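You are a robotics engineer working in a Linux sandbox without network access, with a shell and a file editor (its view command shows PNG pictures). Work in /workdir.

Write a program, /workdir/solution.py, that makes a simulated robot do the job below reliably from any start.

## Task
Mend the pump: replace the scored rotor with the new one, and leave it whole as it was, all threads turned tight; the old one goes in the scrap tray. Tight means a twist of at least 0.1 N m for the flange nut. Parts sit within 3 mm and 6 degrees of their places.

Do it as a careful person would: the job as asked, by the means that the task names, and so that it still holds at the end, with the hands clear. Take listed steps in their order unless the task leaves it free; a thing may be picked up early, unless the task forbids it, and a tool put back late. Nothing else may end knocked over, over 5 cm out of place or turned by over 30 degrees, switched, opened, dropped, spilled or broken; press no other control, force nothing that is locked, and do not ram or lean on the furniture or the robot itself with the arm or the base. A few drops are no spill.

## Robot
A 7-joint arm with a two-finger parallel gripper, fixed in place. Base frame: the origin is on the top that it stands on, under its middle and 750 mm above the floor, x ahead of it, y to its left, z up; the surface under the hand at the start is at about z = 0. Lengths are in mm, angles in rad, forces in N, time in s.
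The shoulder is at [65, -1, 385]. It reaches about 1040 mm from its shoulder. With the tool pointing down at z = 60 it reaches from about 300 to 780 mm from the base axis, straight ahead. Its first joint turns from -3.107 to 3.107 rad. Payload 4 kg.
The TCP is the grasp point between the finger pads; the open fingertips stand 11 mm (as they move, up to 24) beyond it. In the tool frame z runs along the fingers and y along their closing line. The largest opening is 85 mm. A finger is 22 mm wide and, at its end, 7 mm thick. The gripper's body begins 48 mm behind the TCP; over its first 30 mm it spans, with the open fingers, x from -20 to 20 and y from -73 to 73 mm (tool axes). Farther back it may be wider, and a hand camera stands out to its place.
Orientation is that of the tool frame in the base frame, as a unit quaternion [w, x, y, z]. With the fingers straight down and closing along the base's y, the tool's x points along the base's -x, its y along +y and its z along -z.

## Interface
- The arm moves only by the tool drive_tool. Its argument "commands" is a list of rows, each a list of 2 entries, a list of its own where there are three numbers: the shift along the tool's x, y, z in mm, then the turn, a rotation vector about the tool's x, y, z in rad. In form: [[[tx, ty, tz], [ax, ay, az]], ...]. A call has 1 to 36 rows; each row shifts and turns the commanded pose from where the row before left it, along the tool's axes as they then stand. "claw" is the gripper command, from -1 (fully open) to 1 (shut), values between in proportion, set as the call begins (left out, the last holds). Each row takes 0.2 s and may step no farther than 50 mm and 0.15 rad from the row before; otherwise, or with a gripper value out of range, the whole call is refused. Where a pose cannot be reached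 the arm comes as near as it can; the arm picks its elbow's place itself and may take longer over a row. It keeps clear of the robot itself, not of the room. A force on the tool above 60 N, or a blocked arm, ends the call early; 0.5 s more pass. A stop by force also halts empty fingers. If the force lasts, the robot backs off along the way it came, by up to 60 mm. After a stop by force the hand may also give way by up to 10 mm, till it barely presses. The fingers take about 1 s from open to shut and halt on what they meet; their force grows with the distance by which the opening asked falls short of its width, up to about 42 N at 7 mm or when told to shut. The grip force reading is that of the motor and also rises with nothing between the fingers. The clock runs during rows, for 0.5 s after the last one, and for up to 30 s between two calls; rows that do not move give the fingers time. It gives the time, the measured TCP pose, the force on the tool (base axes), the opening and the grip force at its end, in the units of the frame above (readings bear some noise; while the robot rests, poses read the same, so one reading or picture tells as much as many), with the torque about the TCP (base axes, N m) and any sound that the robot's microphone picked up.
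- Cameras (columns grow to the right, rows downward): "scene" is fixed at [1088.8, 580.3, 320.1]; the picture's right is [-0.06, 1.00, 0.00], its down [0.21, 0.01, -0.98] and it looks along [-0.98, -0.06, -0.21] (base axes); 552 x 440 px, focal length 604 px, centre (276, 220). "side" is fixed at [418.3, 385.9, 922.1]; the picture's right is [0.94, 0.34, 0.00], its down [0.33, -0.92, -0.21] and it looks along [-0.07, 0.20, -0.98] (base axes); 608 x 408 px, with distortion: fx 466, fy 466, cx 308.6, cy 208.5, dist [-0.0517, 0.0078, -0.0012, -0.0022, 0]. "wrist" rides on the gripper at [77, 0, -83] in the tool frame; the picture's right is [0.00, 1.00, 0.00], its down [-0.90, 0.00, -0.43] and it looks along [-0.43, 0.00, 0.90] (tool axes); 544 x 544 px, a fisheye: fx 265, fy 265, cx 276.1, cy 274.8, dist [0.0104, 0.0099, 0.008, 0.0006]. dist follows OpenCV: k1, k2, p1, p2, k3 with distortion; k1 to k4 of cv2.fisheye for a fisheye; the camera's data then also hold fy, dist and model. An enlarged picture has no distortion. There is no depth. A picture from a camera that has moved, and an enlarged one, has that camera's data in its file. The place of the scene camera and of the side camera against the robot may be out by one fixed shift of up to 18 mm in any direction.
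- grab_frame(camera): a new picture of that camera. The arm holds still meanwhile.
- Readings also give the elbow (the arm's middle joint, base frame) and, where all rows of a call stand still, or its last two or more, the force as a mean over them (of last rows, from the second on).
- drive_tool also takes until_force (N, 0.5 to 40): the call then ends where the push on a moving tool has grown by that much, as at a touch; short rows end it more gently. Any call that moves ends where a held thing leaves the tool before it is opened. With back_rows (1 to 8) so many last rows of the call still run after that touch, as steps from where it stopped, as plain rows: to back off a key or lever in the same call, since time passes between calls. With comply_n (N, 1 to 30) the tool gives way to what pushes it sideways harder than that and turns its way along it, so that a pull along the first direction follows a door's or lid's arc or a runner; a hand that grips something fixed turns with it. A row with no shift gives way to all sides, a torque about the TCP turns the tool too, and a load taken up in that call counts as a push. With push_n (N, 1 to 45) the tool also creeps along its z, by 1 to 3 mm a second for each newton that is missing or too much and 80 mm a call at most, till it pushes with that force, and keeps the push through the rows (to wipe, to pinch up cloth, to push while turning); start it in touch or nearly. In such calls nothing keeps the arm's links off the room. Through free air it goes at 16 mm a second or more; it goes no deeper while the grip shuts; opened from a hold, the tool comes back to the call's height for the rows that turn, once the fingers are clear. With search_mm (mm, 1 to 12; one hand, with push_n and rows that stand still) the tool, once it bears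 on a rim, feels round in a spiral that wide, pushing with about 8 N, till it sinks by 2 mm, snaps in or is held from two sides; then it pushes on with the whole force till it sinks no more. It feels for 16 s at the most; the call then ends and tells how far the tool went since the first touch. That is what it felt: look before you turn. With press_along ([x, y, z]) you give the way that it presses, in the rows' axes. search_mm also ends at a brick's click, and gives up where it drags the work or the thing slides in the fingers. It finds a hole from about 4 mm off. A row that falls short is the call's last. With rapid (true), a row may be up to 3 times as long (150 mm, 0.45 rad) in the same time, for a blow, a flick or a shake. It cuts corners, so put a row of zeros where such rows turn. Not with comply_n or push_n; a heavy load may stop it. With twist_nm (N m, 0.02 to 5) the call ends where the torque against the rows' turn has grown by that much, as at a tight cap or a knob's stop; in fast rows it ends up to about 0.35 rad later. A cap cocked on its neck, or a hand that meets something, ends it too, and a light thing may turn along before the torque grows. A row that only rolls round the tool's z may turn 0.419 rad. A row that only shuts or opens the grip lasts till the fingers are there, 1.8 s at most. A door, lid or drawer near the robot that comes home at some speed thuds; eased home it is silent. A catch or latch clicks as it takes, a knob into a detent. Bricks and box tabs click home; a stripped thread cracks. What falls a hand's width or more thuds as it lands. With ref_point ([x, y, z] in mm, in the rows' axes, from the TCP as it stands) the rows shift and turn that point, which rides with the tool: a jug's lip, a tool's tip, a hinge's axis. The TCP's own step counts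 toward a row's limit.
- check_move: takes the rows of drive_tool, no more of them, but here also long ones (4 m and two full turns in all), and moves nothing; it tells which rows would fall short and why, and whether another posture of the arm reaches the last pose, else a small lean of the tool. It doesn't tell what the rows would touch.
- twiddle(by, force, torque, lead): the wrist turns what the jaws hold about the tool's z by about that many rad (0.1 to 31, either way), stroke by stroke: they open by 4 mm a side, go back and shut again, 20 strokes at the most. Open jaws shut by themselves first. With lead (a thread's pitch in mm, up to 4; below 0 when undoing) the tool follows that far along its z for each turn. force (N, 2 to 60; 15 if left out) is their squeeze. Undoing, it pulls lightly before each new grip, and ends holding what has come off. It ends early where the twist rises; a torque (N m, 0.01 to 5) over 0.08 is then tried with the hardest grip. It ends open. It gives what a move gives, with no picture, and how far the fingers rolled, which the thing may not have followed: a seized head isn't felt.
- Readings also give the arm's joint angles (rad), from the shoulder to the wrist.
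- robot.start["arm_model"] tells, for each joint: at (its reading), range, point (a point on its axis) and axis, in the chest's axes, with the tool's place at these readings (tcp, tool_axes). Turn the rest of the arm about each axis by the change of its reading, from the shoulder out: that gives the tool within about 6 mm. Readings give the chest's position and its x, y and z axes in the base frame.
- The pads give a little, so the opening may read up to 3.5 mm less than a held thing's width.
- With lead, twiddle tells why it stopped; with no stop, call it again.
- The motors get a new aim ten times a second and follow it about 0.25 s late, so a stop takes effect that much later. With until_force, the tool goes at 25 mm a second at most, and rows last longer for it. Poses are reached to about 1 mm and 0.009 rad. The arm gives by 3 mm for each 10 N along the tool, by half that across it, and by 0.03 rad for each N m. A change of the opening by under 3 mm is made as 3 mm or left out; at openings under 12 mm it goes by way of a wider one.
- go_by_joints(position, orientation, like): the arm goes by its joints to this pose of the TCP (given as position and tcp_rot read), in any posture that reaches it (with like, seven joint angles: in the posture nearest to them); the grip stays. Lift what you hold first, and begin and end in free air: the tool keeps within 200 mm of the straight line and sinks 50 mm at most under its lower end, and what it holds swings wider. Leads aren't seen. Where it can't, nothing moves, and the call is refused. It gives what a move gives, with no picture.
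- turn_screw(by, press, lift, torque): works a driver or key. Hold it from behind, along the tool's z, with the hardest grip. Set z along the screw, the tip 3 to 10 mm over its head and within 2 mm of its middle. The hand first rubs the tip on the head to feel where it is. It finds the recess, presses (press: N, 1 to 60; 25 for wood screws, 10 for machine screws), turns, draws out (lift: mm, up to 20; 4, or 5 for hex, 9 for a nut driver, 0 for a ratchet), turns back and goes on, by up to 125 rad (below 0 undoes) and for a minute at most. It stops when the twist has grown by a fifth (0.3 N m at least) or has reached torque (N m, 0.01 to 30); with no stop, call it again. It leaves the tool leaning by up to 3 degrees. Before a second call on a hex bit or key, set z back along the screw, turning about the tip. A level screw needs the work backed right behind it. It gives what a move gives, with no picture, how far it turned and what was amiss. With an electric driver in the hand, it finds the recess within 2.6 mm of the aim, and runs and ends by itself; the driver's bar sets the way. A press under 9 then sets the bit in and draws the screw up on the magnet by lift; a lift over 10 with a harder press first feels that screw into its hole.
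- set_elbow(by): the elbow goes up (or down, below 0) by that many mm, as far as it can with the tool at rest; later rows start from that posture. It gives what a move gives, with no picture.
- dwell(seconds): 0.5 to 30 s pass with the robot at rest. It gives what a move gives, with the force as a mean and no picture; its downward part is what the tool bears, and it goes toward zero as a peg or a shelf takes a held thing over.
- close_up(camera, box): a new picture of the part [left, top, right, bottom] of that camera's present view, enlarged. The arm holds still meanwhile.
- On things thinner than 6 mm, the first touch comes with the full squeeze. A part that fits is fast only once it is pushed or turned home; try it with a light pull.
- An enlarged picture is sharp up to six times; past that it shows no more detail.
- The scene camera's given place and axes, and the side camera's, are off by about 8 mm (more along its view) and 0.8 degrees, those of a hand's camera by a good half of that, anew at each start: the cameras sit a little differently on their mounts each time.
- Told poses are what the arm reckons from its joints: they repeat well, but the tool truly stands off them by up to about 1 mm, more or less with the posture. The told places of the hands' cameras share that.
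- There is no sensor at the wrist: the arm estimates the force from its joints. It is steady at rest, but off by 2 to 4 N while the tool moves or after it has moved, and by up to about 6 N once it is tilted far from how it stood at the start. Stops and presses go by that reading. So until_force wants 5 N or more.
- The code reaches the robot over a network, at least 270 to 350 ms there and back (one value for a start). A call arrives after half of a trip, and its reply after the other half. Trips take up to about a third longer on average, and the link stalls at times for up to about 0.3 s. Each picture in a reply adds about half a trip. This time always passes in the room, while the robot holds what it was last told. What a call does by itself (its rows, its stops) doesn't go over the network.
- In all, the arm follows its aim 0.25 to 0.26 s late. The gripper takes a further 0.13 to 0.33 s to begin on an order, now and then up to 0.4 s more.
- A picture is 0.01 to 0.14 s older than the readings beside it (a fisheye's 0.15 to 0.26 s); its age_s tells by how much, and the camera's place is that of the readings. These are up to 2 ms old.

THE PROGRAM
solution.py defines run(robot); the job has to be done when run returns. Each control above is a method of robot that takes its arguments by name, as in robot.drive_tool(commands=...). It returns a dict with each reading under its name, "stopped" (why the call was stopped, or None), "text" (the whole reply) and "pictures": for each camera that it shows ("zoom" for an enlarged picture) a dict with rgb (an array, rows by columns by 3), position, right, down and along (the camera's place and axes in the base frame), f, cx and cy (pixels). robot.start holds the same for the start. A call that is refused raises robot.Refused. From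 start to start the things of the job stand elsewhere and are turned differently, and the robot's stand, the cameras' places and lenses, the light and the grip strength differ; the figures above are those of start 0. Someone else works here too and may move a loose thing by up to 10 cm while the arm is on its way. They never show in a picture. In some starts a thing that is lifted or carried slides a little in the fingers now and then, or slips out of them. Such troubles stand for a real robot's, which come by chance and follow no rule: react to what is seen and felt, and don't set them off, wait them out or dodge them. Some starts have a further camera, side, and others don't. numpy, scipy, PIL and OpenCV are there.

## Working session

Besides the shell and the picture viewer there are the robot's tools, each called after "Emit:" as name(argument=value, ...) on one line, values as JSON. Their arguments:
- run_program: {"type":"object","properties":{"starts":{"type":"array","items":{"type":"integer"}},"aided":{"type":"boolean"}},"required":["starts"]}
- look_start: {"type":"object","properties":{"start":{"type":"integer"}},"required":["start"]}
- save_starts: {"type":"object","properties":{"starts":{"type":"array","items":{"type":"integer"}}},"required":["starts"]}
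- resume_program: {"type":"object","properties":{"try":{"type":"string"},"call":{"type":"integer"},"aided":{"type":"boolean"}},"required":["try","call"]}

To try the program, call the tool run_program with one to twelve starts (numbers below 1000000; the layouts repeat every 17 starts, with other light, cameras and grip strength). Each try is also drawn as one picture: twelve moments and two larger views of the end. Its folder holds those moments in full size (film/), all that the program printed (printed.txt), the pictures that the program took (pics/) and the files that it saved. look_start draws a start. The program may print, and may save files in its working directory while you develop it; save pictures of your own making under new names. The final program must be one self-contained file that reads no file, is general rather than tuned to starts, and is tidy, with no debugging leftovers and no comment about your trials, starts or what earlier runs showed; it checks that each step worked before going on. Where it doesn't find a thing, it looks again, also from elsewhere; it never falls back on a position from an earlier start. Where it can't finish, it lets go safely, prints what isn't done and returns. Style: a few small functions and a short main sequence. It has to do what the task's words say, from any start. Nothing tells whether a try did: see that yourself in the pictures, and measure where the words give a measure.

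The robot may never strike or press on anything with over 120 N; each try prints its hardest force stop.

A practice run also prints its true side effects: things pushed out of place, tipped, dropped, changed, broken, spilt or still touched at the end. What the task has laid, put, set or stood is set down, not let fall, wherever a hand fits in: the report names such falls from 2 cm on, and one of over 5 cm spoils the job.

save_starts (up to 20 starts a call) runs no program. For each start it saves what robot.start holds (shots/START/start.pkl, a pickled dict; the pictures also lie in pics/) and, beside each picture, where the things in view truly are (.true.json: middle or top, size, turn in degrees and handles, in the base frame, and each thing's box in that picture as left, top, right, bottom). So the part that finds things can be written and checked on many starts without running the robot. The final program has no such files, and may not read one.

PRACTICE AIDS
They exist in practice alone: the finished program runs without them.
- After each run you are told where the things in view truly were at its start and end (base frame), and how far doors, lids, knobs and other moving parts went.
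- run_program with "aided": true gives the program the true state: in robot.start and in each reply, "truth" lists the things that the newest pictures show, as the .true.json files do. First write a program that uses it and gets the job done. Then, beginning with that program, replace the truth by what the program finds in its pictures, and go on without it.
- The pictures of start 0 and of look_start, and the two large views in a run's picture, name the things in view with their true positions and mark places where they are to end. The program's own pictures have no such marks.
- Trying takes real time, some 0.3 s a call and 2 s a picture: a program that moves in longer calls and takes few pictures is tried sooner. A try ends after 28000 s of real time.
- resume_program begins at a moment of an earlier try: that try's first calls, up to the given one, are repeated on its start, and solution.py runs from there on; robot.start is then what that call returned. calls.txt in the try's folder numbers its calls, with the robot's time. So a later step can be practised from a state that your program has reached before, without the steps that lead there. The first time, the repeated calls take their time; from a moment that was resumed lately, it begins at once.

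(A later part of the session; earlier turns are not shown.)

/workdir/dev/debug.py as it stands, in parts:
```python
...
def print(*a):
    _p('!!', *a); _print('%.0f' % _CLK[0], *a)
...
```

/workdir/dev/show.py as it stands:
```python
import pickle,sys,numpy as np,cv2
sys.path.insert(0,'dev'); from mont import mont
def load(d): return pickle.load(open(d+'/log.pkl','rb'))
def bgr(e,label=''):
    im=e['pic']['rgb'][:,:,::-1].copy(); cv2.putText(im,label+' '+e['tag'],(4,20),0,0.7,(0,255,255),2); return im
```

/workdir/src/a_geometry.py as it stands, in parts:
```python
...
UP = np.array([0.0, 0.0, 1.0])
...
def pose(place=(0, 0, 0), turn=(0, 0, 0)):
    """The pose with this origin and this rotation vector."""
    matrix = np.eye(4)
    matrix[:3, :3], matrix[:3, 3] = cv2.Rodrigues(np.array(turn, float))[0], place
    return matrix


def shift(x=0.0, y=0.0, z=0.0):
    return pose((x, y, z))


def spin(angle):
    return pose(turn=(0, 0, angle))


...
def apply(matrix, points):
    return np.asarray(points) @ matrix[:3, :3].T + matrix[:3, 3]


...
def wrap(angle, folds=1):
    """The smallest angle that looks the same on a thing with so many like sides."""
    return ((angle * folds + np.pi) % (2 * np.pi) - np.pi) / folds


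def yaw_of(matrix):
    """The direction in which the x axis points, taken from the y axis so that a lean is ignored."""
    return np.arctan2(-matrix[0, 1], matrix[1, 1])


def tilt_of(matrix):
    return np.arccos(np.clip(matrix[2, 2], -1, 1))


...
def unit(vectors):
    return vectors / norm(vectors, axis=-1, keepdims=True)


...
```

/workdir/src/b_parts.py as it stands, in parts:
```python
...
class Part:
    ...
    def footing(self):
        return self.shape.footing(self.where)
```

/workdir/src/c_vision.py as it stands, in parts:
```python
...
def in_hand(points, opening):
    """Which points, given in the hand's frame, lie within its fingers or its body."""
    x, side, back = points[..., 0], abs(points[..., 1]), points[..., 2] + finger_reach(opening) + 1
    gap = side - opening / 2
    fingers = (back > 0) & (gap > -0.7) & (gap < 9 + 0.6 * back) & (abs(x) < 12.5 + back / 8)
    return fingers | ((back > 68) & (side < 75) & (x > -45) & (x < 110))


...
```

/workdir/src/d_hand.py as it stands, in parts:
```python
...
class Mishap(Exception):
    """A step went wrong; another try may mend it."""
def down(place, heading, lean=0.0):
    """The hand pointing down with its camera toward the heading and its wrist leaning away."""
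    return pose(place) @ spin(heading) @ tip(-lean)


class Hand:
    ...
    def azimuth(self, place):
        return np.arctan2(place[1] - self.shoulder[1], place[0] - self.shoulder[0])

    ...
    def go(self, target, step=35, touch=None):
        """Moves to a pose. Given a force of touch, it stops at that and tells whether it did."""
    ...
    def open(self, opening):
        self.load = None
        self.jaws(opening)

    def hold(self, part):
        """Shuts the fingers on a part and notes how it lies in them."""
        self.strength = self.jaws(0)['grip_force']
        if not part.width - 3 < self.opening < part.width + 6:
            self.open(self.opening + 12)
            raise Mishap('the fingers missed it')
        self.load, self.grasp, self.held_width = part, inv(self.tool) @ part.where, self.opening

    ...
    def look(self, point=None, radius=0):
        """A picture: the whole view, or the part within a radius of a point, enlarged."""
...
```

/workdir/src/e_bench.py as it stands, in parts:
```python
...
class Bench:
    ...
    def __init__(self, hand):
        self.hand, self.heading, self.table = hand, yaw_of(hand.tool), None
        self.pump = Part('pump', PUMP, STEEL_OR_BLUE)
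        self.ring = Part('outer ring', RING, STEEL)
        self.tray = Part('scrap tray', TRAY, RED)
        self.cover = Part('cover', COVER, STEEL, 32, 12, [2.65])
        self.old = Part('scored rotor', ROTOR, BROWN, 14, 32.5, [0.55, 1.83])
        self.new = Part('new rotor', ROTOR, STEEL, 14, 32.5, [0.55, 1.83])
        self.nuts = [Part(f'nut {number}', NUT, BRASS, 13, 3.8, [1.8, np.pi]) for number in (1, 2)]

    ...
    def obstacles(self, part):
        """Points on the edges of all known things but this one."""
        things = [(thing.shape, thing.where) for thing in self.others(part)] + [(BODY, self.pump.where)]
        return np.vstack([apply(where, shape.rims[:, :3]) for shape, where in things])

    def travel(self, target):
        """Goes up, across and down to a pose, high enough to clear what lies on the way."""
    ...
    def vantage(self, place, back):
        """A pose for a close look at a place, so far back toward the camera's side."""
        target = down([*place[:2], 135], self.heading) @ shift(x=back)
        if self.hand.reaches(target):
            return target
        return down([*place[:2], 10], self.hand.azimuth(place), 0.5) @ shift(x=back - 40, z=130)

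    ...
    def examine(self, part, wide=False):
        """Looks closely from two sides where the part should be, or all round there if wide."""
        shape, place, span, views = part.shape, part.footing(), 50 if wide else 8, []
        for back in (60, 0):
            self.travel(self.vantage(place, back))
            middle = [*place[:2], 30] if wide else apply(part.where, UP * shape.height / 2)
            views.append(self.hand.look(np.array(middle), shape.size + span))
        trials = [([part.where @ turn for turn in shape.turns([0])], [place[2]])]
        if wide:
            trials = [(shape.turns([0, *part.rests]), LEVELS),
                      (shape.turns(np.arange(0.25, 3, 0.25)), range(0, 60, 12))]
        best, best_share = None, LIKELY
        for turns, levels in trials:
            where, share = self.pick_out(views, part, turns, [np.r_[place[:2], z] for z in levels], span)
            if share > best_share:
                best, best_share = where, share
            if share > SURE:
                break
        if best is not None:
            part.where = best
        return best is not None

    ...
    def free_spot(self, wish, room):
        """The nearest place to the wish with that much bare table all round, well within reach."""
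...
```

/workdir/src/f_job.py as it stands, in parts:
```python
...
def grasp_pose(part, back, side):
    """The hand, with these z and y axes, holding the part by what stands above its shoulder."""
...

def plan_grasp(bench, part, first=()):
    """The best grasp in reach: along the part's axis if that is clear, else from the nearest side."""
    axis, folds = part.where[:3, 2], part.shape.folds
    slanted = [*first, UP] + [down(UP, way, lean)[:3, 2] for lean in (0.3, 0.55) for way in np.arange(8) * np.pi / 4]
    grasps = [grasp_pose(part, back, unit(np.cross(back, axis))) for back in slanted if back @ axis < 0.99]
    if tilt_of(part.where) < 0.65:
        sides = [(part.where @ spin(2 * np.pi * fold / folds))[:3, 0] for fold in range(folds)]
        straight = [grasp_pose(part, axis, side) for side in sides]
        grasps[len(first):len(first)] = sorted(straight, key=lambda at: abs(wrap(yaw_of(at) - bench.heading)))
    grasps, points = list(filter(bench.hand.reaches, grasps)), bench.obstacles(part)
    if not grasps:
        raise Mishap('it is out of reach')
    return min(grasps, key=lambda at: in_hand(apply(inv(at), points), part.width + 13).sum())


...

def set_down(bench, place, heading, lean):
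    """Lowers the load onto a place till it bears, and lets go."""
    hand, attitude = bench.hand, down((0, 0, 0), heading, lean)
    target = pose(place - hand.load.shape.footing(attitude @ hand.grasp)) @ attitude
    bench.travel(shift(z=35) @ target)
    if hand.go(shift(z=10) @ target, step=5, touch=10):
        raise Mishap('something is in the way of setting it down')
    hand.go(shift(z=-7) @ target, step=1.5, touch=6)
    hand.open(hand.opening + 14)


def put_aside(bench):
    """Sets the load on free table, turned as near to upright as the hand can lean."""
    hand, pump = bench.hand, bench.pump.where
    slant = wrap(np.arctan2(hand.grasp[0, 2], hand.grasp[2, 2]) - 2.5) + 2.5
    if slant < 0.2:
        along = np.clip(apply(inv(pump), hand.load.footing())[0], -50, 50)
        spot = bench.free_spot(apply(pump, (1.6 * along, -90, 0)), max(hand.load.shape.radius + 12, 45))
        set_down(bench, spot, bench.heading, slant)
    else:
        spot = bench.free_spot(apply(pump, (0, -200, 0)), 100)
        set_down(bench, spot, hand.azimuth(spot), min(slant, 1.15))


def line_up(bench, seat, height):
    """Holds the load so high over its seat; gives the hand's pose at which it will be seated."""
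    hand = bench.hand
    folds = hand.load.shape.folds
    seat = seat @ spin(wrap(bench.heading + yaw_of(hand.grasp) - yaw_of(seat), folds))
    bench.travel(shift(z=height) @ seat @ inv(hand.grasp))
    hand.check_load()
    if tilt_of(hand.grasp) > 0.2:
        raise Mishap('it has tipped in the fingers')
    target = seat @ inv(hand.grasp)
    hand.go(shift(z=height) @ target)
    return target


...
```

```bash
cd /workdir; cat dev/debug.py dev/build.py dev/core.py; ls runs/014_start14 runs/014_start14/film; cat runs/014_start14/printed.txt | tail -40
```

```text
# ======== development instrumentation (not part of the final file)
import pickle as _pk, time as _tm, traceback as _tb
_LOG, _T0, _CLK = [], _tm.process_time(), [0]
def _f(T):
    return 'None' if T is None else '[%.1f %.1f %.1f y%.1f t%.1f]' % (*T[:3, 3], np.degrees(yaw_of(T)), np.degrees(tilt_of(T)))
_B = [None]
def _rel(T):
    b = _B[0]
    return _f(T if T is None or b is None or b.pump.where is None else inv(b.pump.where) @ T)
_TXT = []
def _p(*a):
    _TXT.append('%.0f ' % _CLK[0] + ' '.join(str(x) for x in a))
_print = print
def print(*a):
    _p('!!', *a); _print('%.0f' % _CLK[0], *a)
_note = Hand.note
_N = [0]
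def _note2(self, reply):
    _CLK[0] = reply['clock']
    try: return _note(self, reply)
    finally:
        if reply['stopped'] or 'rolled' in reply['text'] or 'reach' in reply['text']:
            _p('   call', _N[0], _rel(self.tool), 'F', reply['force'], 'w', reply['width'], reply['grip_force'], reply['stopped'], [l for l in reply['text'].split('\n') if 'rolled' in l or 'reach' in l])
Hand.note = _note2
_look = Hand.look
def _look2(self, *a):
    v = _look(self, *a); v.id = len(_LOG)
    pic = dict(v.picture); pic['rgb'] = cv2.imencode('.jpg', v.rgb, [cv2.IMWRITE_JPEG_QUALITY, 97, cv2.IMWRITE_JPEG_SAMPLING_FACTOR, 0x111111])[1]
    _LOG.append(dict(pic=pic, tool=v.tool, w=v.opening, mount=self.mount.copy(), call=_N[0], res=[]))
    return v
Hand.look = _look2
_rec = recognise
def recognise(views, part, turns, footings, span):
    t = _tm.process_time(); r = _rec(views, part, turns, footings, span)
    _p('  see', part.name, [v.id for v in views], 'n', len(turns) * len(footings), _rel(r[0]), '%.2f' % r[1], '%.0fs' % (_tm.process_time() - t), 'call', _N[0])
    _LOG[views[-1].id]['res'].append((part.name, r, [v.id for v in views], footings, span))
    return r
def _wrap(cls, name, after):
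    f = getattr(cls, name) if cls else globals()[name]
    def g(*a, **k):
        r = f(*a, **k); after(r, *a); return r
    setattr(cls, name, g) if cls else globals().__setitem__(name, g)
_wrap(Bench, '__init__', lambda r, b, h: _B.__setitem__(0, b))
_wrap(Hand, 'check_load', lambda r, h: _p('  grasp', _f(h.grasp)))
_wrap(Hand, 'hold', lambda r, h, p: _p(' hold', p.name, _f(h.grasp), 'w', h.opening, h.strength, 'call', _N[0]))
_wrap(None, 'solve_mount', lambda r, *a: _p('  mount', r[0].round(3), _f(r[1]), '%.2f' % r[2]))
for _n in ('take_off', 'scrap_rotor', 'fit_rotor', 'fit_cover', 'fit_nut'):
    _wrap(None, _n, lambda r, *a, n=_n: _p('DONE', n, 'call', _N[0]))
class _Robot:
    def __init__(s, r): s.r, s.start, s.Refused = r, r.start, r.Refused
    def __getattr__(s, n):
        def call(**k):
            _N[0] += 1
            return getattr(s.r, n)(**k)
        return call
_run = run
def run(robot):
    try: _run(_Robot(robot))
    except Exception: print(_tb.format_exc())
    _print('cpu %.0f' % (_tm.process_time() - _T0))
    open('trace.txt', 'w').write('\n'.join(_TXT) + '\n')
    _pk.dump((_LOG, None if _B[0] is None else _B[0].pump.where), open('log.pkl', 'wb'))
import sys,glob
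s=''.join(open(f).read() for f in sorted(glob.glob('/workdir/src/*.py')))
for extra in sys.argv[1:]: s+=open(f'/workdir/dev/{extra}.py').read()
compile(s,'s','exec'); open('/workdir/solution.py','w').write(s); print(len(s.split('\n')),'lines')
import sys,pickle
sys.path.insert(0,'/workdir/dev')
from show import *
for f in ('a_geometry','b_parts','c_vision'): exec(compile(open(f'/workdir/src/{f}.py').read(),f,'exec'))
np.set_printoptions(suppress=True,linewidth=200,precision=2)
def toolof(e):
    T=np.eye(4); T[:3,:3]=e['R']@np.diag([1,-1,-1]); T[:3,3]=e['p']; return T
def view(e,mount=np.zeros(6)): return View(e['pic'],toolof(e),e['w'],mount)
def true_pump(L):
    t=[t for e in L for t in e['truth'] if t['name']=='pump cover'][0]; y=np.radians(t['yaw']); R=spin(y)[:3,:3]
    return pose(R@(np.round(R.T@(np.array(t['centre'])*[1,1,0])/10)*10),(0,0,y))
def draw(v,items,k=2):
    im=cv2.resize(v.rgb[:,:,::-1],None,fx=k,fy=k,interpolation=cv2.INTER_CUBIC)
    for sh,T in items:
        P,_=v.outline(sh,T); Q=v.match(sh,T,0.35)[0]
        for S,c in((P,(255,0,255)),(Q,(0,255,0))):
            if len(S):
                for u in v.project(apply(T,S)): cv2.circle(im,tuple(np.round(((u+0.5)*k-0.5)*16).astype(int)),10*k,c,-1,cv2.LINE_AA,4)
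    return im
runs/014_start14:
calls.txt
film
film.png
log.pkl
pics
printed.txt
solution.py
trace.txt

runs/014_start14/film:
00_0s.png
01_25s.png
02_45s.png
03_65s.png
04_145s.png
05_229s.png
06_296s.png
07_404s.png
08_547s.png
09_640s.png
10_751s.png
11_862s.png
656 new rotor: it slipped out of the fingers
738 new rotor: stopped in row 9: the arm was blocked (hand on something outside); the commanded pose is now the measured one
758 new rotor: stopped in row 9: the arm was blocked (hand on something outside); the commanded pose is now the measured one
778 new rotor: stopped in row 9: the arm was blocked (hand on something outside); the commanded pose is now the measured one
799 new rotor: stopped in row 9: the arm was blocked (hand on something outside); the commanded pose is now the measured one
820 new rotor: stopped in row 9: the arm was blocked (hand on something outside); the commanded pose is now the measured one
840 new rotor: stopped in row 9: the arm was blocked (hand on something outside); the commanded pose is now the measured one
860 new rotor: stopped in row 9: the arm was blocked (hand on something outside); the commanded pose is now the measured one
860 Stopped: the new rotor did not get to its place. Not done: fit the new rotor, fit the cover, tighten the nuts.
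cpu 41
```

```bash
cd /workdir; cat runs/014_start14/trace.txt | cut -c1-260
```

```text
2   see pump [1] n 13 [462.9 383.0 16.0 y11.4 t5.1] 0.21 0s call 3
2   see pump [2] n 13 [609.8 424.1 -14.9 y13.4 t1.5] 0.23 0s call 4
2   see pump [3] n 13 [865.2 -191.9 -24.9 y148.4 t2.8] 0.13 0s call 5
2   see pump [4] n 13 [507.9 198.7 3.6 y-0.3 t0.6] 0.82 0s call 6
19   see pump [6] n 3 [3.1 -0.8 2.4 y-0.4 t0.5] 0.79 0s call 12
27   see pump [7] n 3 [-0.6 3.1 2.0 y0.4 t0.6] 0.73 0s call 15
31   see pump [8] n 3 [0.3 -0.7 2.1 y-0.0 t0.4] 0.73 0s call 18
35   see pump [9] n 3 [0.4 -1.0 2.7 y0.1 t0.3] 0.77 0s call 20
39   see pump [10] n 3 [-1.0 -0.8 2.3 y-0.2 t0.4] 0.81 0s call 22
42   see pump [11] n 3 [0.2 -0.4 2.4 y-0.0 t0.5] 0.79 0s call 24
42   mount [-0.478  1.663 -2.677 -0.006  0.003  0.006] [510.2 199.5 0.0 y-0.0 t0.0] 0.28
42   mount [-0.293  1.599 -2.791 -0.005  0.004  0.006] [510.2 199.5 0.0 y-0.0 t0.0] 0.23
42   mount [-0.283  1.605 -2.791 -0.005  0.004  0.006] [510.2 199.5 0.0 y0.0 t0.0] 0.23
47   see new rotor [13] n 240 [-218.7 199.1 0.6 y13.1 t0.4] 0.77 1s call 28
55   see new rotor [14, 15] n 3 [-217.8 199.2 0.0 y12.8 t0.4] 0.75 0s call 33
61   see scrap tray [17] n 13 [199.1 20.1 -0.4 y0.3 t0.8] 0.83 0s call 37
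70   see scrap tray [18, 19] n 13 [200.1 19.9 -0.8 y-0.0 t0.1] 0.82 0s call 42
75   see nut 1 [20, 21] n 4 [-50.3 0.4 44.5 y60.1 t0.4] 0.90 0s call 46
145    call 51 [-50.2 0.3 75.1 y-140.1 t0.2] F [0.5, 0.7, -0.7] w 21.2 0.1 None ['fingers rolled: -14.835']
158   see nut 1 [23, 24] n 4 [-50.2 0.8 46.4 y70.4 t0.5] 0.87 0s call 57
229    call 63 [-50.2 0.0 78.4 y-129.9 t0.8] F [1.1, -0.2, -0.8] w 21.2 0.1 None ['fingers rolled: -14.835']
243   see nut 1 [26, 27] n 4 [-50.0 -0.3 51.5 y140.1 t0.1] 0.91 0s call 69
280    call 75 [-50.3 0.0 86.8 y-119.6 t0.5] F [0.3, 0.6, -0.5] w 12.7 30.2 it has come off its thread and is still held ['fingers rolled: -8.552']
282  hold nut 1 [-0.0 0.1 -28.2 y90.0 t0.0] w 12.7 30.8 call 76
283   see nut 1 [29] n 15 [-50.1 -0.0 63.8 y-29.6 t0.6] 0.97 0s call 78
283   grasp [0.2 0.1 -29.4 y89.9 t0.2]
301    call 83 [-80.2 -96.1 29.4 y-89.7 t0.1] F [2.6, -0.6, 0.3] w 12.7 31.2 stopped in row 10: the force on the tool changed by as much as was asked; the commanded pose now lies on the row's line, as far along as the tool got []
308   see nut 1 [30, 31] n 4 [-79.9 -96.0 -0.3 y60.7 t0.3] 0.77 0s call 89
308 DONE take_off call 89
313   see nut 2 [32, 33] n 4 [50.6 0.0 44.4 y0.5 t0.5] 0.71 0s call 93
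382    call 98 [50.4 0.4 75.5 y-139.4 t0.6] F [0.3, 0.2, -2.1] w 21.2 0.2 None ['fingers rolled: -14.835']
396   see nut 2 [35, 36] n 4 [49.7 -0.1 47.8 y10.8 t0.3] 0.90 0s call 104
467    call 110 [50.1 0.5 79.0 y-139.3 t0.3] F [0.2, -0.5, -1.5] w 21.2 0.1 None ['fingers rolled: -14.661']
481   see nut 2 [38, 39] n 4 [49.7 0.5 49.9 y8.7 t0.2] 0.83 0s call 116
518    call 122 [49.8 0.3 85.6 y-141.5 t0.2] F [0.0, -0.7, -1.9] w 12.7 30.8 it has come off its thread and is still held ['fingers rolled: -8.378']
519  hold nut 2 [-0.1 0.1 -28.1 y90.0 t0.0] w 12.7 30.7 call 123
520   see nut 2 [41] n 15 [49.5 0.1 63.2 y-51.4 t0.1] 0.92 0s call 125
520   grasp [0.2 -0.0 -27.7 y90.0 t0.3]
537    call 130 [84.9 -91.9 27.5 y-89.8 t0.0] F [0.3, 0.1, 0.1] w 12.7 30.9 stopped in row 11: the force on the tool changed by as much as was asked; the commanded pose now lies on the row's line, as far along as the tool got []
544   see nut 2 [42, 43] n 4 [84.9 -92.2 -0.3 y59.6 t0.1] 0.89 0s call 136
544 DONE take_off call 136
549   see cover [44, 45] n 13 [0.1 0.1 36.0 y-0.1 t0.2] 0.78 0s call 140
558  hold cover [0.4 -0.1 -35.7 y90.2 t0.2] w 32.0 30.2 call 145
570    call 150 [0.7 -123.7 35.7 y-90.3 t0.2] F [1.3, 0.1, -4.1] w 32.0 31.0 stopped in row 11: the force on the tool changed by as much as was asked; the commanded pose now lies on the row's line, as far along as the tool got []
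577   see cover [47, 48] n 13 [0.9 -123.8 -0.4 y-0.0 t0.2] 0.91 0s call 156
577 DONE take_off call 156
582   see scored rotor [49, 50] n 3 [-0.2 0.2 13.7 y0.1 t0.3] 0.68 0s call 160
595  hold scored rotor [-22.9 -0.0 -54.9 y-16.4 t28.7] w 14.0 31.1 call 166
602   see scrap tray [52] n 13 [200.4 20.3 -0.8 y-0.0 t0.3] 0.97 0s call 170
612    call 175 [183.3 14.7 63.5 y18.6 t28.9] F [-1.3, -0.8, 0.6] w 14.0 30.5 stopped in row 11: the force on the tool changed by as much as was asked; the commanded pose now lies on the row's line, as far along as the tool got []
622   see scored rotor [53, 54] n 3 [189.3 16.6 4.6 y60.1 t0.3] 0.81 0s call 181
627   see scrap tray [55, 56] n 13 [200.3 19.8 -0.6 y-0.1 t0.3] 0.76 0s call 185
627 DONE scrap_rotor call 185
634   see new rotor [57, 58] n 3 [-218.0 198.9 0.9 y72.9 t0.4] 0.81 0s call 189
637   see outer ring [59] n 4 [-2.4 -0.6 37.5 y0.0 t0.9] 0.75 0s call 191
642   see new rotor [60, 61] n 3 [-218.0 199.3 0.3 y72.9 t0.4] 0.78 0s call 195
652  hold new rotor [0.5 0.3 -57.4 y150.0 t0.0] w 14.0 30.4 call 201
656    call 203 [-170.5 156.2 118.4 y-92.9 t0.1] F [0.5, -1.1, -1.7] w 0.0 24.3 stopped in row 5: the held thing left the tool; the commanded pose is now the measured one []
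656 !! new rotor: it slipped out of the fingers
665   see new rotor [63, 64] n 3 [-181.6 156.1 54.3 y80.9 t4.2] 0.18 0s call 211
675   see new rotor [65, 66] n 480 [-101.8 175.0 3.7 y171.0 t106.7] 0.40 2s call 219
675   see new rotor [65, 66] n 3015 [-189.0 146.5 61.2 y82.1 t115.8] 0.24 10s call 219
692   see new rotor [68] n 240 [-224.3 236.5 -15.9 y0.0 t97.5] 0.44 1s call 223
692   see new rotor [69] n 240 [-92.7 154.6 13.6 y-169.6 t95.5] 0.41 1s call 224
692   see new rotor [70] n 240 [-155.9 44.3 62.7 y-100.9 t105.7] 0.29 1s call 225
692   see new rotor [71] n 240 [-44.4 57.6 -37.3 y-61.3 t97.9] 0.47 1s call 226
692   see new rotor [72] n 240 [47.2 35.6 55.6 y-143.7 t112.8] 0.39 1s call 227
692   see new rotor [73] n 240 [-437.7 157.1 32.2 y20.3 t29.4] 0.24 1s call 228
703   see new rotor [75] n 240 [-216.0 203.9 19.7 y19.3 t100.6] 0.52 1s call 231
712   see new rotor [76, 77] n 3 [-214.0 214.7 14.1 y16.6 t98.8] 0.24 0s call 236
717   see new rotor [78, 79] n 480 [-191.9 181.2 4.2 y152.6 t35.5] 0.64 2s call 240
723   see new rotor [80, 81] n 3 [-192.1 181.3 3.9 y-136.8 t35.4] 0.70 0s call 244
726   see outer ring [82] n 4 [-2.4 0.1 37.0 y-0.9 t2.1] 0.74 0s call 246
732   see new rotor [83, 84] n 3 [-192.2 181.7 3.4 y-82.3 t35.3] 0.75 0s call 250
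738    call 253 [-199.2 219.6 138.5 y-107.5 t34.6] F [-0.2, 1.7, -0.7] w 26.8 0.1 stopped in row 9: the arm was blocked (hand on something outside); the commanded pose is now the measured one []
738 !! new rotor: stopped in row 9: the arm was blocked (hand on something outside); the commanded pose is now the measured one
744   see new rotor [86, 87] n 3 [-192.4 182.1 2.9 y-27.6 t35.1] 0.72 0s call 258
748   see outer ring [88] n 4 [-2.1 -0.3 36.9 y50.6 t2.6] 0.77 0s call 260
753   see new rotor [89, 90] n 3 [-192.1 181.8 4.0 y-27.4 t35.3] 0.73 0s call 264
758    call 267 [-200.2 233.5 136.9 y-106.8 t34.1] F [0.3, 1.2, -3.5] w 26.8 0.2 stopped in row 9: the arm was blocked (hand on something outside); the commanded pose is now the measured one []
758 !! new rotor: stopped in row 9: the arm was blocked (hand on something outside); the commanded pose is now the measured one
764   see new rotor [92, 93] n 3 [-192.2 181.6 3.6 y-27.5 t35.3] 0.73 0s call 272
768   see outer ring [94] n 4 [-2.3 -0.1 36.8 y-0.8 t2.2] 0.76 0s call 274
773   see new rotor [95, 96] n 3 [-192.4 181.5 3.9 y43.2 t35.4] 0.73 0s call 278
778    call 281 [-201.4 219.8 137.5 y-107.1 t34.4] F [-1.7, 1.2, -2.4] w 26.8 0.0 stopped in row 9: the arm was blocked (hand on something outside); the commanded pose is now the measured one []
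778 !! new rotor: stopped in row 9: the arm was blocked (hand on something outside); the commanded pose is now the measured one
785   see new rotor [98, 99] n 3 [-192.1 181.8 2.9 y42.9 t35.2] 0.72 0s call 286
788   see outer ring [100] n 4 [-2.4 -0.1 36.9 y50.7 t2.4] 0.76 0s call 288
794   see new rotor [101, 102] n 3 [-192.3 181.7 3.6 y97.8 t35.3] 0.71 0s call 292
799    call 295 [-200.9 219.8 138.1 y-106.9 t34.4] F [1.0, 1.2, -2.3] w 26.8 0.0 stopped in row 9: the arm was blocked (hand on something outside); the commanded pose is now the measured one []
799 !! new rotor: stopped in row 9: the arm was blocked (hand on something outside); the commanded pose is now the measured one
806   see new rotor [104, 105] n 3 [-192.2 181.5 3.5 y152.4 t35.3] 0.70 0s call 300
809   see outer ring [106] n 4 [-2.3 -0.2 36.8 y-0.8 t1.9] 0.78 0s call 302
814   see new rotor [107, 108] n 3 [-192.2 181.2 4.2 y-136.7 t35.5] 0.71 0s call 306
820    call 309 [-200.9 219.2 137.9 y-107.0 t34.6] F [1.0, 1.8, -0.6] w 26.8 0.0 stopped in row 9: the arm was blocked (hand on something outside); the commanded pose is now the measured one []
820 !! new rotor: stopped in row 9: the arm was blocked (hand on something outside); the commanded pose is now the measured one
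826   see new rotor [110, 111] n 3 [-192.0 181.2 4.4 y-136.7 t35.5] 0.73 0s call 314
830   see outer ring [112] n 4 [-2.3 -0.1 36.9 y-0.7 t2.3] 0.77 0s call 316
835   see new rotor [113, 114] n 3 [-192.0 181.2 4.5 y-136.9 t35.5] 0.65 0s call 320
840    call 323 [-198.6 232.9 137.5 y-107.2 t34.3] F [0.2, 1.5, -3.6] w 26.8 0.0 stopped in row 9: the arm was blocked (hand on something outside); the commanded pose is now the measured one []
840 !! new rotor: stopped in row 9: the arm was blocked (hand on something outside); the commanded pose is now the measured one
846   see new rotor [116, 117] n 3 [-192.2 182.2 2.8 y-82.4 t35.2] 0.71 0s call 328
850   see outer ring [118] n 4 [-2.1 -0.1 37.0 y50.6 t2.5] 0.78 0s call 330
855   see new rotor [119, 120] n 3 [-192.4 181.6 3.6 y-27.6 t35.4] 0.73 0s call 334
860    call 337 [-200.2 232.3 137.1 y-107.2 t34.2] F [0.8, 1.3, -1.2] w 26.8 0.1 stopped in row 9: the arm was blocked (hand on something outside); the commanded pose is now the measured one []
860 !! new rotor: stopped in row 9: the arm was blocked (hand on something outside); the commanded pose is now the measured one
860 !! Stopped: the new rotor did not get to its place. Not done: fit the new rotor, fit the cover, tighten the nuts.
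```

View /workdir/runs/014_start14/film.png

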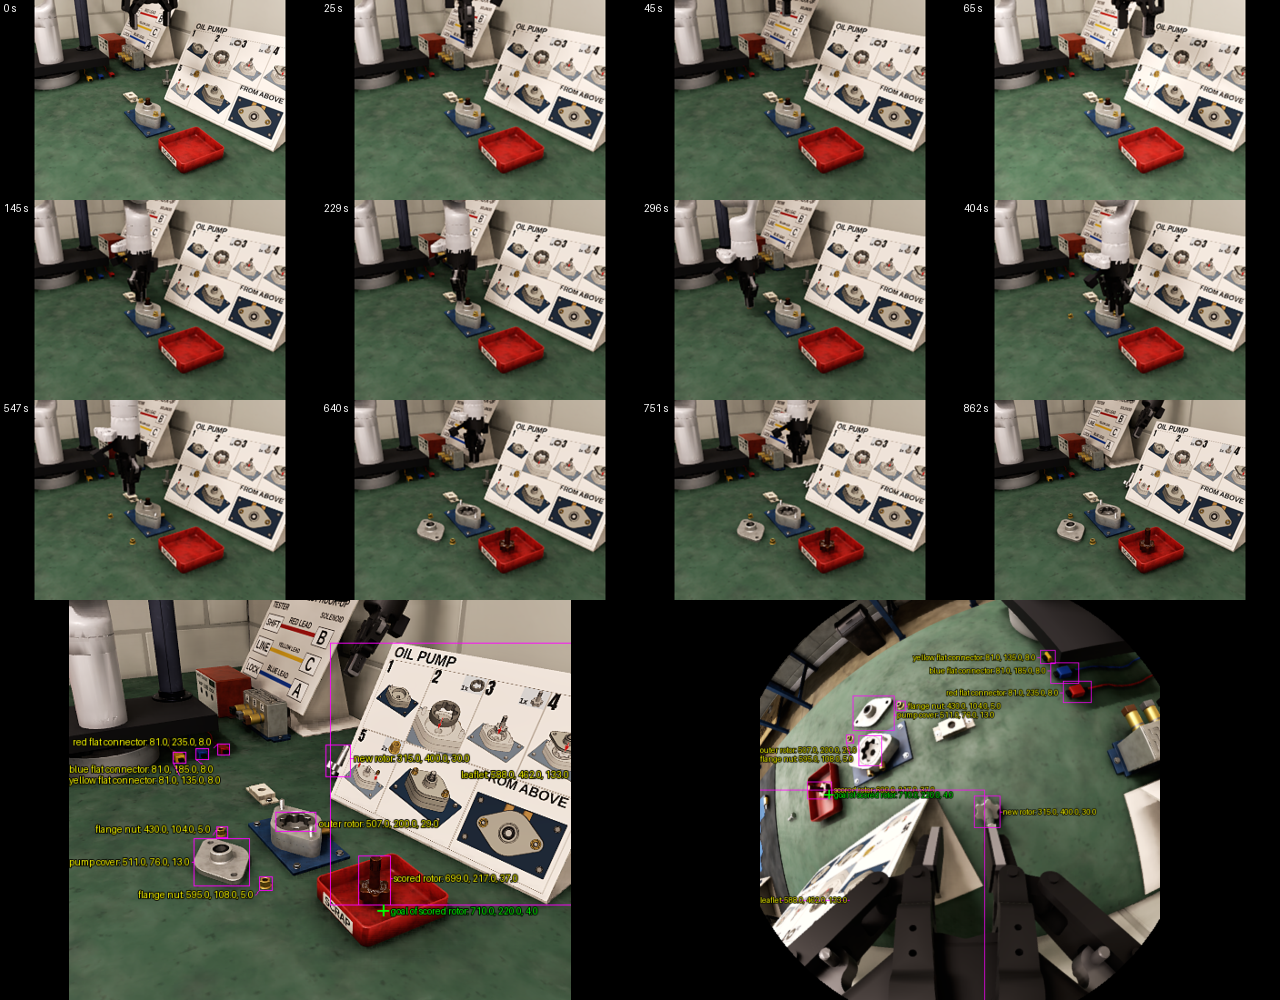

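View /workdir/runs/014_start14/film/11_862s.png

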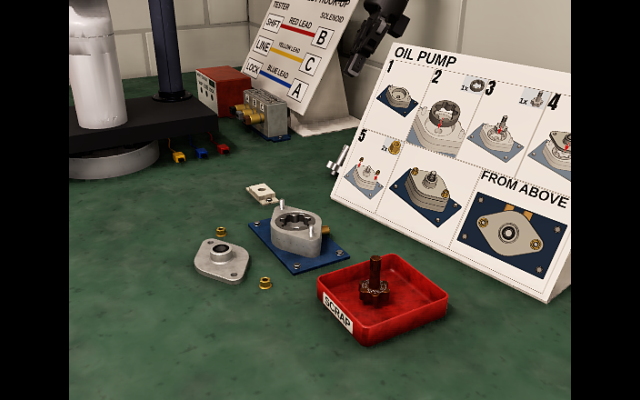

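```bash
cd /workdir; cat dev/mont.py dev/show.py; python3 - <<'E'
import pickle,cv2,numpy as np
L,P=pickle.load(open('runs/014_start14/log.pkl','rb'))
ims=[cv2.resize(cv2.imdecode(L[i]['pic']['rgb'],1)[:,:,::-1],(544,544)) for i in (12,62,67,74,85,78)]
cv2.imwrite('pics/m.png',np.vstack([np.hstack(ims[:3]),np.hstack(ims[3:])]))
E
python3 - <<'E'
import json,glob,numpy as np
for s in range(17):
    T={}
    for f in glob.glob(f'/workdir/shots/{s}/pics/*.true.json'):
        d=json.load(open(f))
        d=d if isinstance(d,list) else d.get('things',d)
        for t in d: T[t['name']]=t
    c=T['pump cover']; y=np.radians(c['yaw']); R=np.array([[np.cos(y),np.sin(y)],[-np.sin(y),np.cos(y)]])
    if s==0: print(T.keys(), T['leaflet'])
    o=np.array(c['centre'][:2])
    print(s,c['yaw'],o,[(n[:10],(R@(np.array(t['centre'][:2])-o)).round().astype(int).tolist(), round(t.get('yaw',0)-c['yaw'])) for n,t in T.items() if n in('leaflet','new rotor') or 'chart' in n])
E
```

```text
import sys, cv2, numpy as np
def mont(files, out, cols=3, size=None):
    ims=[cv2.imread(f) if isinstance(f,str) else f for f in files]
    if size: ims=[cv2.resize(i,(size,int(i.shape[0]*size/i.shape[1])),interpolation=cv2.INTER_AREA) for i in ims]
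    H=max(i.shape[0] for i in ims); W=max(i.shape[1] for i in ims)
    rows=(len(ims)+cols-1)//cols
    M=np.zeros((rows*H,cols*W,3),np.uint8)
    for k,i in enumerate(ims):
        M[k//cols*H:k//cols*H+i.shape[0],k%cols*W:k%cols*W+i.shape[1]]=i
        if isinstance(files[k],str): cv2.putText(M,files[k].split('/')[-1][:-4],(k%cols*W+3,k//cols*H+14),0,0.5,(0,255,255),1)
    cv2.imwrite(out,M)
if __name__=='__main__':
    mont(sys.argv[4:],sys.argv[1],int(sys.argv[2]),int(sys.argv[3]))
import pickle,sys,numpy as np,cv2
sys.path.insert(0,'dev'); from mont import mont
def load(d): return pickle.load(open(d+'/log.pkl','rb'))
def bgr(e,label=''):
    im=e['pic']['rgb'][:,:,::-1].copy(); cv2.putText(im,label+' '+e['tag'],(4,20),0,0.7,(0,255,255),2); return im
dict_keys(['new rotor', 'pump cover', 'flange nut', 'scored rotor', 'pump scrap', 'red flat connector', 'blue flat connector', 'leaflet', 'yellow flat connector']) {'name': 'leaflet', 'centre': [138.0, 764.0, 133.0], 'size': [420.0, 193.0, 265.0], 'yaw': 44.0, 'tilt': 0, 'foot_top_z': [0.0, 265.0], 'box': [293, 121, 552, 347]}
0 45.0 [325. 537.] [('new rotor', [-182, 61], 120), ('leaflet', [28, 293], -1)]
1 45.0 [325. 537.] [('new rotor', [57, -190], -44)]
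2 45.0 [325. 537.] [('new rotor', [-124, -49], -155)]
3 45.0 [290. 502.] [('new rotor', [-161, 105], -127), ('leaflet', [-76, 253], -1)]
4 45.0 [325. 537.] [('new rotor', [-222, 82], 24), ('leaflet', [-1, 248], -3)]
5 45.0 [325. 537.] [('new rotor', [-257, 47], -90), ('leaflet', [-47, 239], -10)]
6 45.0 [325. 537.] [('new rotor', [-240, -19], -142), ('leaflet', [-2, 274], -11)]
7 45.0 [255. 537.] [('new rotor', [-170, -122], 72)]
8 45.0 [219. 502.] [('new rotor', [-211, 105], -198)]
9 45.0 [255. 537.] [('new rotor', [-167, -74], -41), ('leaflet', [8, 245], -10), ('hook-up ch', [-640, 334], 0)]
10 45.0 [361. 502.] [('new rotor', [28, 108], -205), ('leaflet', [50, 265], -2)]
11 0.0 [510. 250.] [('new rotor', [-213, 103], -99), ('hook-up ch', [-640, 334], 0), ('leaflet', [90, 217], -2)]
12 45.0 [361. 573.] [('new rotor', [-84, 87], 37), ('leaflet', [-57, 270], -10)]
13 45.0 [361. 573.] [('new rotor', [-148, 15], 104), ('leaflet', [94, 245], 1)]
14 0.0 [510. 200.] [('new rotor', [-218, 199], -47), ('leaflet', [77, 260], 13)]
15 0.0 [710. 150.] [('new rotor', [-248, 179], -6), ('hook-up ch', [-640, 334], 0)]
16 45.0 [254. 608.] [('new rotor', [98, -95], -14)]
```

View /workdir/pics/m.png

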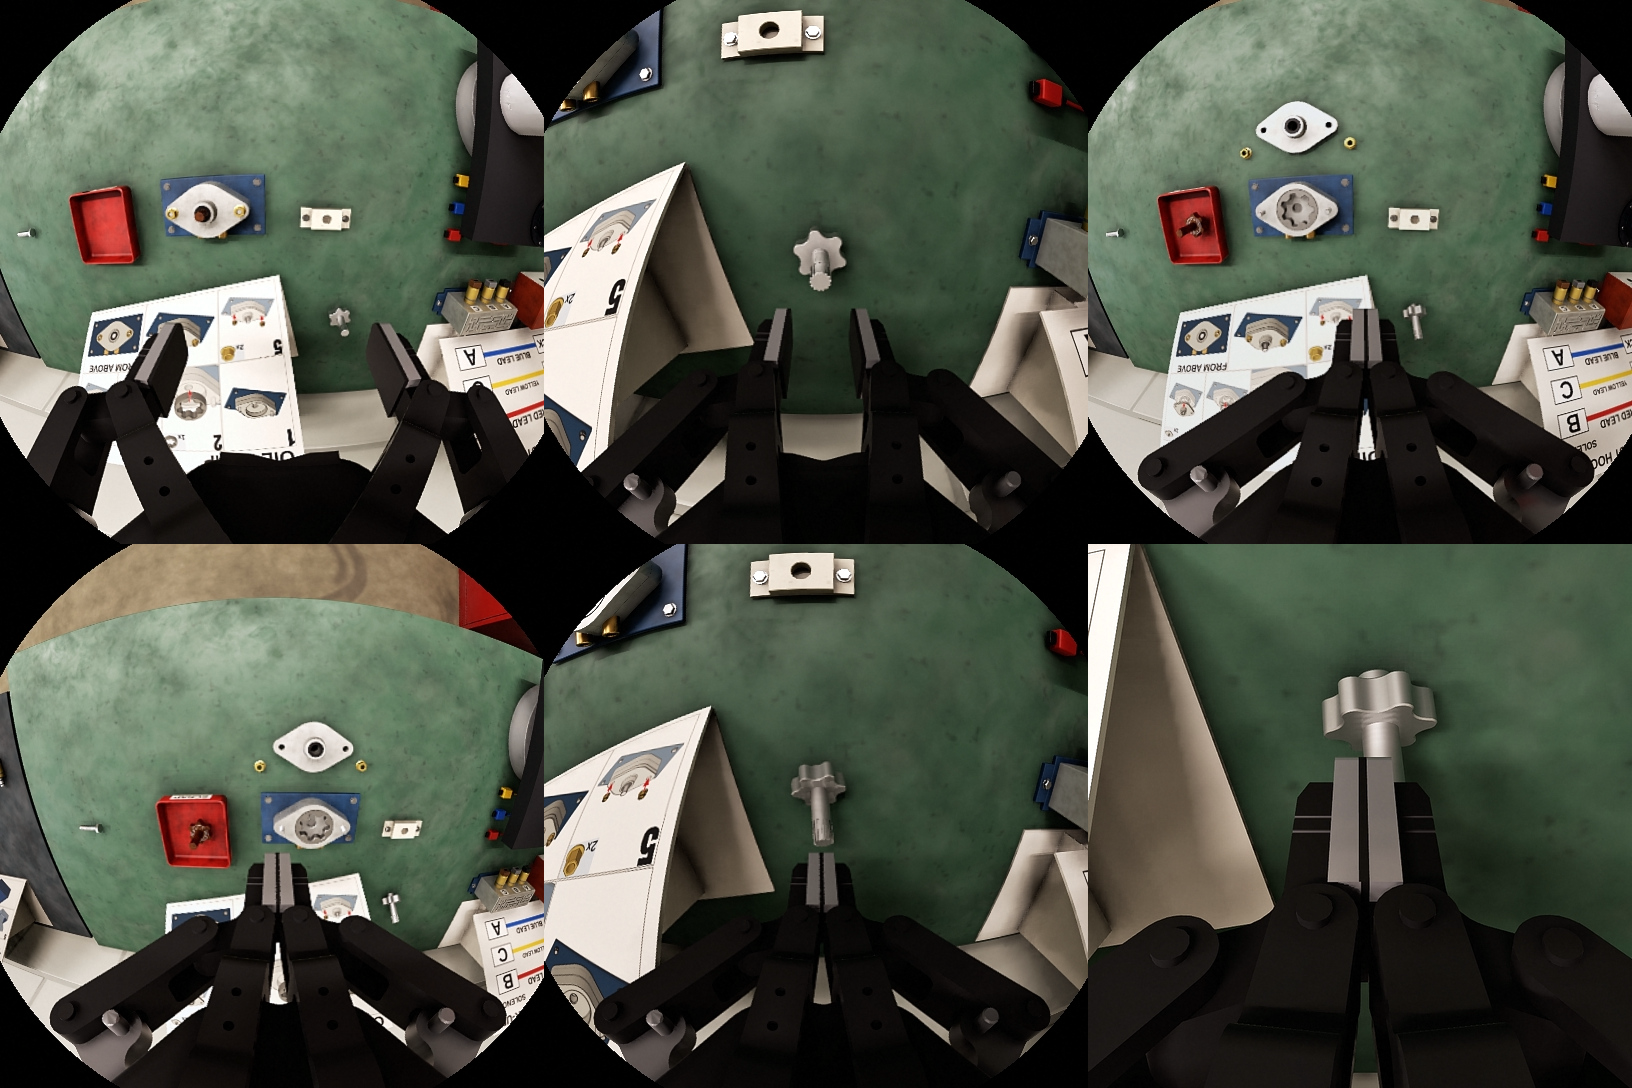

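```bash
cd /workdir; python3 - <<'E'
import re
p='src/f_job.py'; s=open(p).read()
a=s.index('def plan_grasp'); b=s.index('def set_down')
s=s[:a]+'''def grasp_choices(bench, part, first):
    """Grasps in order of merit: along the part's axis, from straight above, then from the sides."""
    axis, folds = part.where[:3, 2], part.shape.folds

    def across(backs):
        return [grasp_pose(part, back, sense * unit(np.cross(back, axis)))
                for sense in (1, -1) for back in backs if back @ axis < 0.99]

    sides = [(part.where @ spin(2 * np.pi * fold / folds))[:3, 0] for fold in range(folds)]
    along = [grasp_pose(part, axis, side) for side in sides if tilt_of(part.where) < 0.65]
    along.sort(key=lambda at: abs(wrap(yaw_of(at) - bench.heading)))
    leans = [down(UP, way, lean)[:3, 2] for lean in (0.3, 0.55) for way in np.arange(8) * np.pi / 4]
    return across(first)[:1] + along + across([UP]) + across(leans)


def plan_grasp(bench, part, first):
    """The best grasp in reach that has not failed before, is clear and keeps to the free side."""
    points, to_pump = bench.obstacles(part), inv(bench.pump.where)
    limit = max(apply(to_pump, part.footing())[1] + 35, 100)

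    def drawbacks(at):
        failures = sum(np.allclose(at, old, atol=np.array([0.25, 0.25, 0.25, 10])) for old in bench.failed)
        overhang = apply(to_pump @ at, [(110, 0, 83), (0, 0, 250)])[:, 1].max() - limit
        return 30 * failures + in_hand(apply(inv(at), points), part.width + 13).sum() + max(overhang, 0)

    grasps = list(filter(bench.hand.reaches, grasp_choices(bench, part, first)))
    if not grasps:
        raise Mishap('it is out of reach')
    return min(grasps, key=drawbacks)


def approach(bench, part, first=()):
    """Brings the open fingers round the part, noting on the way where the table is free."""
    hand = bench.hand
    if tilt_of(part.where) < 0.05:
        part.where = pose(part.where[:3, 3]) @ spin(yaw_of(part.where))
    bench.table, target = hand.look(), plan_grasp(bench, part, first)
    bench.failed.append(target)
    hand.open(part.width + 13)
    bench.travel(target @ shift(z=35))
    if hand.go(target, step=5, touch=10):
        raise Mishap('the fingers met something on the way down')
    bench.failed.pop()


def take(bench, part, first=()):
    approach(bench, part, first)
    bench.hand.hold(part)


'''+s[b:]
a=s.index('def put_aside'); b=s.index('def line_up')
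s=s[:a]+'''def put_aside(bench):
    """Sets the load on free table, turned as near to upright as the hand can lean."""
    hand, pump = bench.hand, bench.pump.where
    slant = np.arctan2(hand.grasp[0, 2], hand.grasp[2, 2])
    if abs(slant) < 0.2:
        along = np.clip(apply(inv(pump), hand.load.footing())[0], -50, 50)
        spot = bench.free_spot(apply(pump, (1.6 * along, -90, 0)), max(hand.load.shape.radius + 12, 45))
        set_down(bench, spot, bench.heading, slant)
    else:
        spot = bench.free_spot(apply(pump, (0, -200, 0)), 100)
        set_down(bench, spot, hand.azimuth(spot), 0 if -2.6 < slant < 0 else min(abs(slant), 1.15))


'''+s[b:]
open(p,'w').write(s)
p='src/e_bench.py'; s=open(p).read()
s=s.replace("self.hand, self.heading, self.table = hand, yaw_of(hand.tool), None","self.hand, self.heading, self.table, self.failed = hand, yaw_of(hand.tool), None, []")
s=s.replace("""            self.travel(self.vantage(place, back))
            middle""","""            self.travel(self.vantage(place, back))
            if wide and self.hand.opening < 80:
                self.hand.open(85)
            middle""")
open(p,'w').write(s)
E
python3 dev/build.py debug
```

```text
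1085 lines
```

Emit:
run_program(starts=[14,2,4,6])

```text
start 14: the program ran to its end; ended at 1752 s after 419 calls; force stops 0; side effects: none; picture: runs/015_start14/film.png
truly, at the start (base frame, mm): new rotor middle [292.0, 399.0, 33.0], turned -47.0 degrees; pump cover middle [510.0, 200.0, 49.0], turned 0.0 degrees; flange nut middle [460.0, 200.0, 51.0], turned 0.0 degrees; flange nut middle [560.0, 200.0, 51.0], turned 0.0 degrees; scored rotor middle [510.0, 200.0, 46.0], turned 0.0 degrees; pump scrap top [710.0, 220.0, 4.0], turned 0.0 degrees; leaflet middle [587.0, 460.0, 133.0], turned 13.0 degrees; scrap tray middle [710.0, 220.0, 16.0], turned 0.0 degrees
truly, at the end (base frame, mm): new rotor middle [510.0, 200.0, 46.0], turned -120.0 degrees; pump cover middle [511.0, 201.0, 49.0], turned -180.0 degrees; flange nut middle [460.0, 200.0, 51.0], turned 100.0 degrees; flange nut middle [560.0, 200.0, 51.0], turned -18.0 degrees; scored rotor middle [699.0, 216.0, 37.0], turned 0.0 degrees; pump scrap top [710.0, 220.0, 4.0], turned 0.0 degrees; scrap tray middle [710.0, 220.0, 16.0], turned 0.0 degrees; leaflet middle [587.0, 460.0, 133.0], turned 13.0 degrees; bolt middle [950.0, 220.0, 9.0], turned 0.0 degrees
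295 nut 1: it slipped out of the fingers
1749 The pump is mended.
cpu 30

start 2: the program ran to its end; ended at 95 s after 57 calls; force stops 0; side effects: none; picture: runs/015_start2/film.png
truly, at the start (base frame, mm): new rotor middle [272.0, 414.0, 33.0], turned -110.0 degrees; pump cover middle [325.0, 537.0, 49.0], turned 45.0 degrees; flange nut middle [290.0, 502.0, 51.0], turned 45.0 degrees; flange nut middle [361.0, 573.0, 51.0], turned 45.0 degrees; scored rotor middle [325.0, 537.0, 46.0], turned 45.0 degrees; pump scrap top [453.0, 693.0, 4.0], turned 45.0 degrees
truly, at the end (base frame, mm): new rotor middle [272.0, 414.0, 33.0], turned -110.0 degrees; pump cover middle [325.0, 537.0, 49.0], turned 45.0 degrees; flange nut middle [290.0, 502.0, 51.0], turned 45.0 degrees; flange nut middle [361.0, 573.0, 51.0], turned 45.0 degrees; scored rotor middle [325.0, 537.0, 46.0], turned 45.0 degrees; pump scrap top [453.0, 693.0, 4.0], turned 45.0 degrees; yellow flat connector middle [68.0, 188.0, 8.0], turned -45.0 degrees; blue flat connector middle [32.0, 223.0, 8.0], turned -45.0 degrees; red flat connector middle [-3.0, 258.0, 8.0], turned -45.0 degrees
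94 Stopped: the arm fell short. Not done: find the new rotor and the tray, take off the nuts, take off the cover, scrap the scored rotor, fit the new rotor, fit the cover, tighten the nuts.
cpu 31

start 4: the program ran to its end; ended at 1032 s after 390 calls; force stops 0; side effects: none; picture: runs/015_start4/film.png
truly, at the start (base frame, mm): new rotor middle [110.0, 438.0, 33.0], turned 69.0 degrees; pump cover middle [325.0, 537.0, 49.0], turned 45.0 degrees; flange nut middle [290.0, 502.0, 51.0], turned 45.0 degrees; flange nut middle [361.0, 573.0, 51.0], turned 45.0 degrees; scored rotor middle [325.0, 537.0, 46.0], turned 45.0 degrees; pump scrap top [452.0, 693.0, 4.0], turned 45.0 degrees; scrap tray middle [452.0, 693.0, 16.0], turned 45.0 degrees; leaflet middle [149.0, 712.0, 133.0], turned 42.0 degrees
truly, at the end (base frame, mm): outer rotor middle [323.0, 535.0, 29.0], turned 45.0 degrees; new rotor middle [505.0, 449.0, 33.0], turned 45.0 degrees; pump cover middle [418.0, 450.0, 13.0], turned 46.0 degrees; flange nut middle [337.0, 414.0, 5.0], turned 105.0 degrees; flange nut middle [449.0, 525.0, 5.0], turned -75.0 degrees; scored rotor middle [447.0, 683.0, 37.0], turned 45.0 degrees; pump scrap top [452.0, 693.0, 4.0], turned 45.0 degrees; scrap tray middle [452.0, 693.0, 16.0], turned 45.0 degrees
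713 new rotor: the arm fell short
715 new rotor: the arm fell short
759 new rotor: it cannot be made out in the fingers
804 new rotor: it cannot be made out in the fingers
857 new rotor: the arm fell short
895 new rotor: the fingers missed it
965 new rotor: it cannot be made out in the fingers
1012 new rotor: it cannot be made out in the fingers
1012 Stopped: the new rotor did not get to its place. Not done: fit the new rotor, fit the cover, tighten the nuts.
cpu 37

start 6: the program ran to its end; ended at 1085 s after 420 calls; force stops 0; side effects: none; picture: runs/015_start6/film.png
truly, at the start (base frame, mm): new rotor middle [169.0, 354.0, 33.0], turned -97.0 degrees; pump cover middle [325.0, 537.0, 49.0], turned 45.0 degrees; flange nut middle [290.0, 502.0, 51.0], turned 45.0 degrees; flange nut middle [361.0, 573.0, 51.0], turned 45.0 degrees; scored rotor middle [325.0, 537.0, 46.0], turned 45.0 degrees; pump scrap top [452.0, 693.0, 4.0], turned 45.0 degrees; leaflet middle [130.0, 729.0, 133.0], turned 34.0 degrees; red flat connector middle [-3.0, 258.0, 8.0], turned -45.0 degrees; blue flat connector middle [32.0, 223.0, 8.0], turned -45.0 degrees; yellow flat connector middle [67.0, 188.0, 8.0], turned -45.0 degrees
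truly, at the end (base frame, mm): outer rotor middle [323.0, 535.0, 29.0], turned 45.0 degrees; new rotor middle [502.0, 445.0, 33.0], turned 165.0 degrees; pump cover middle [417.0, 454.0, 13.0], turned 45.0 degrees; flange nut middle [337.0, 414.0, 5.0], turned 105.0 degrees; flange nut middle [449.0, 530.0, 5.0], turned -75.0 degrees; scored rotor middle [447.0, 683.0, 37.0], turned 45.0 degrees; pump scrap top [452.0, 693.0, 4.0], turned 45.0 degrees; scrap tray middle [452.0, 693.0, 16.0], turned 45.0 degrees
748 new rotor: the arm fell short
796 new rotor: it cannot be made out in the fingers
851 new rotor: the arm fell short
898 new rotor: it cannot be made out in the fingers
943 new rotor: it cannot be made out in the fingers
986 new rotor: it cannot be made out in the fingers
1028 new rotor: it cannot be made out in the fingers
1069 new rotor: it cannot be made out in the fingers
1069 Stopped: the new rotor did not get to its place. Not done: fit the new rotor, fit the cover, tighten the nuts.
cpu 56
```

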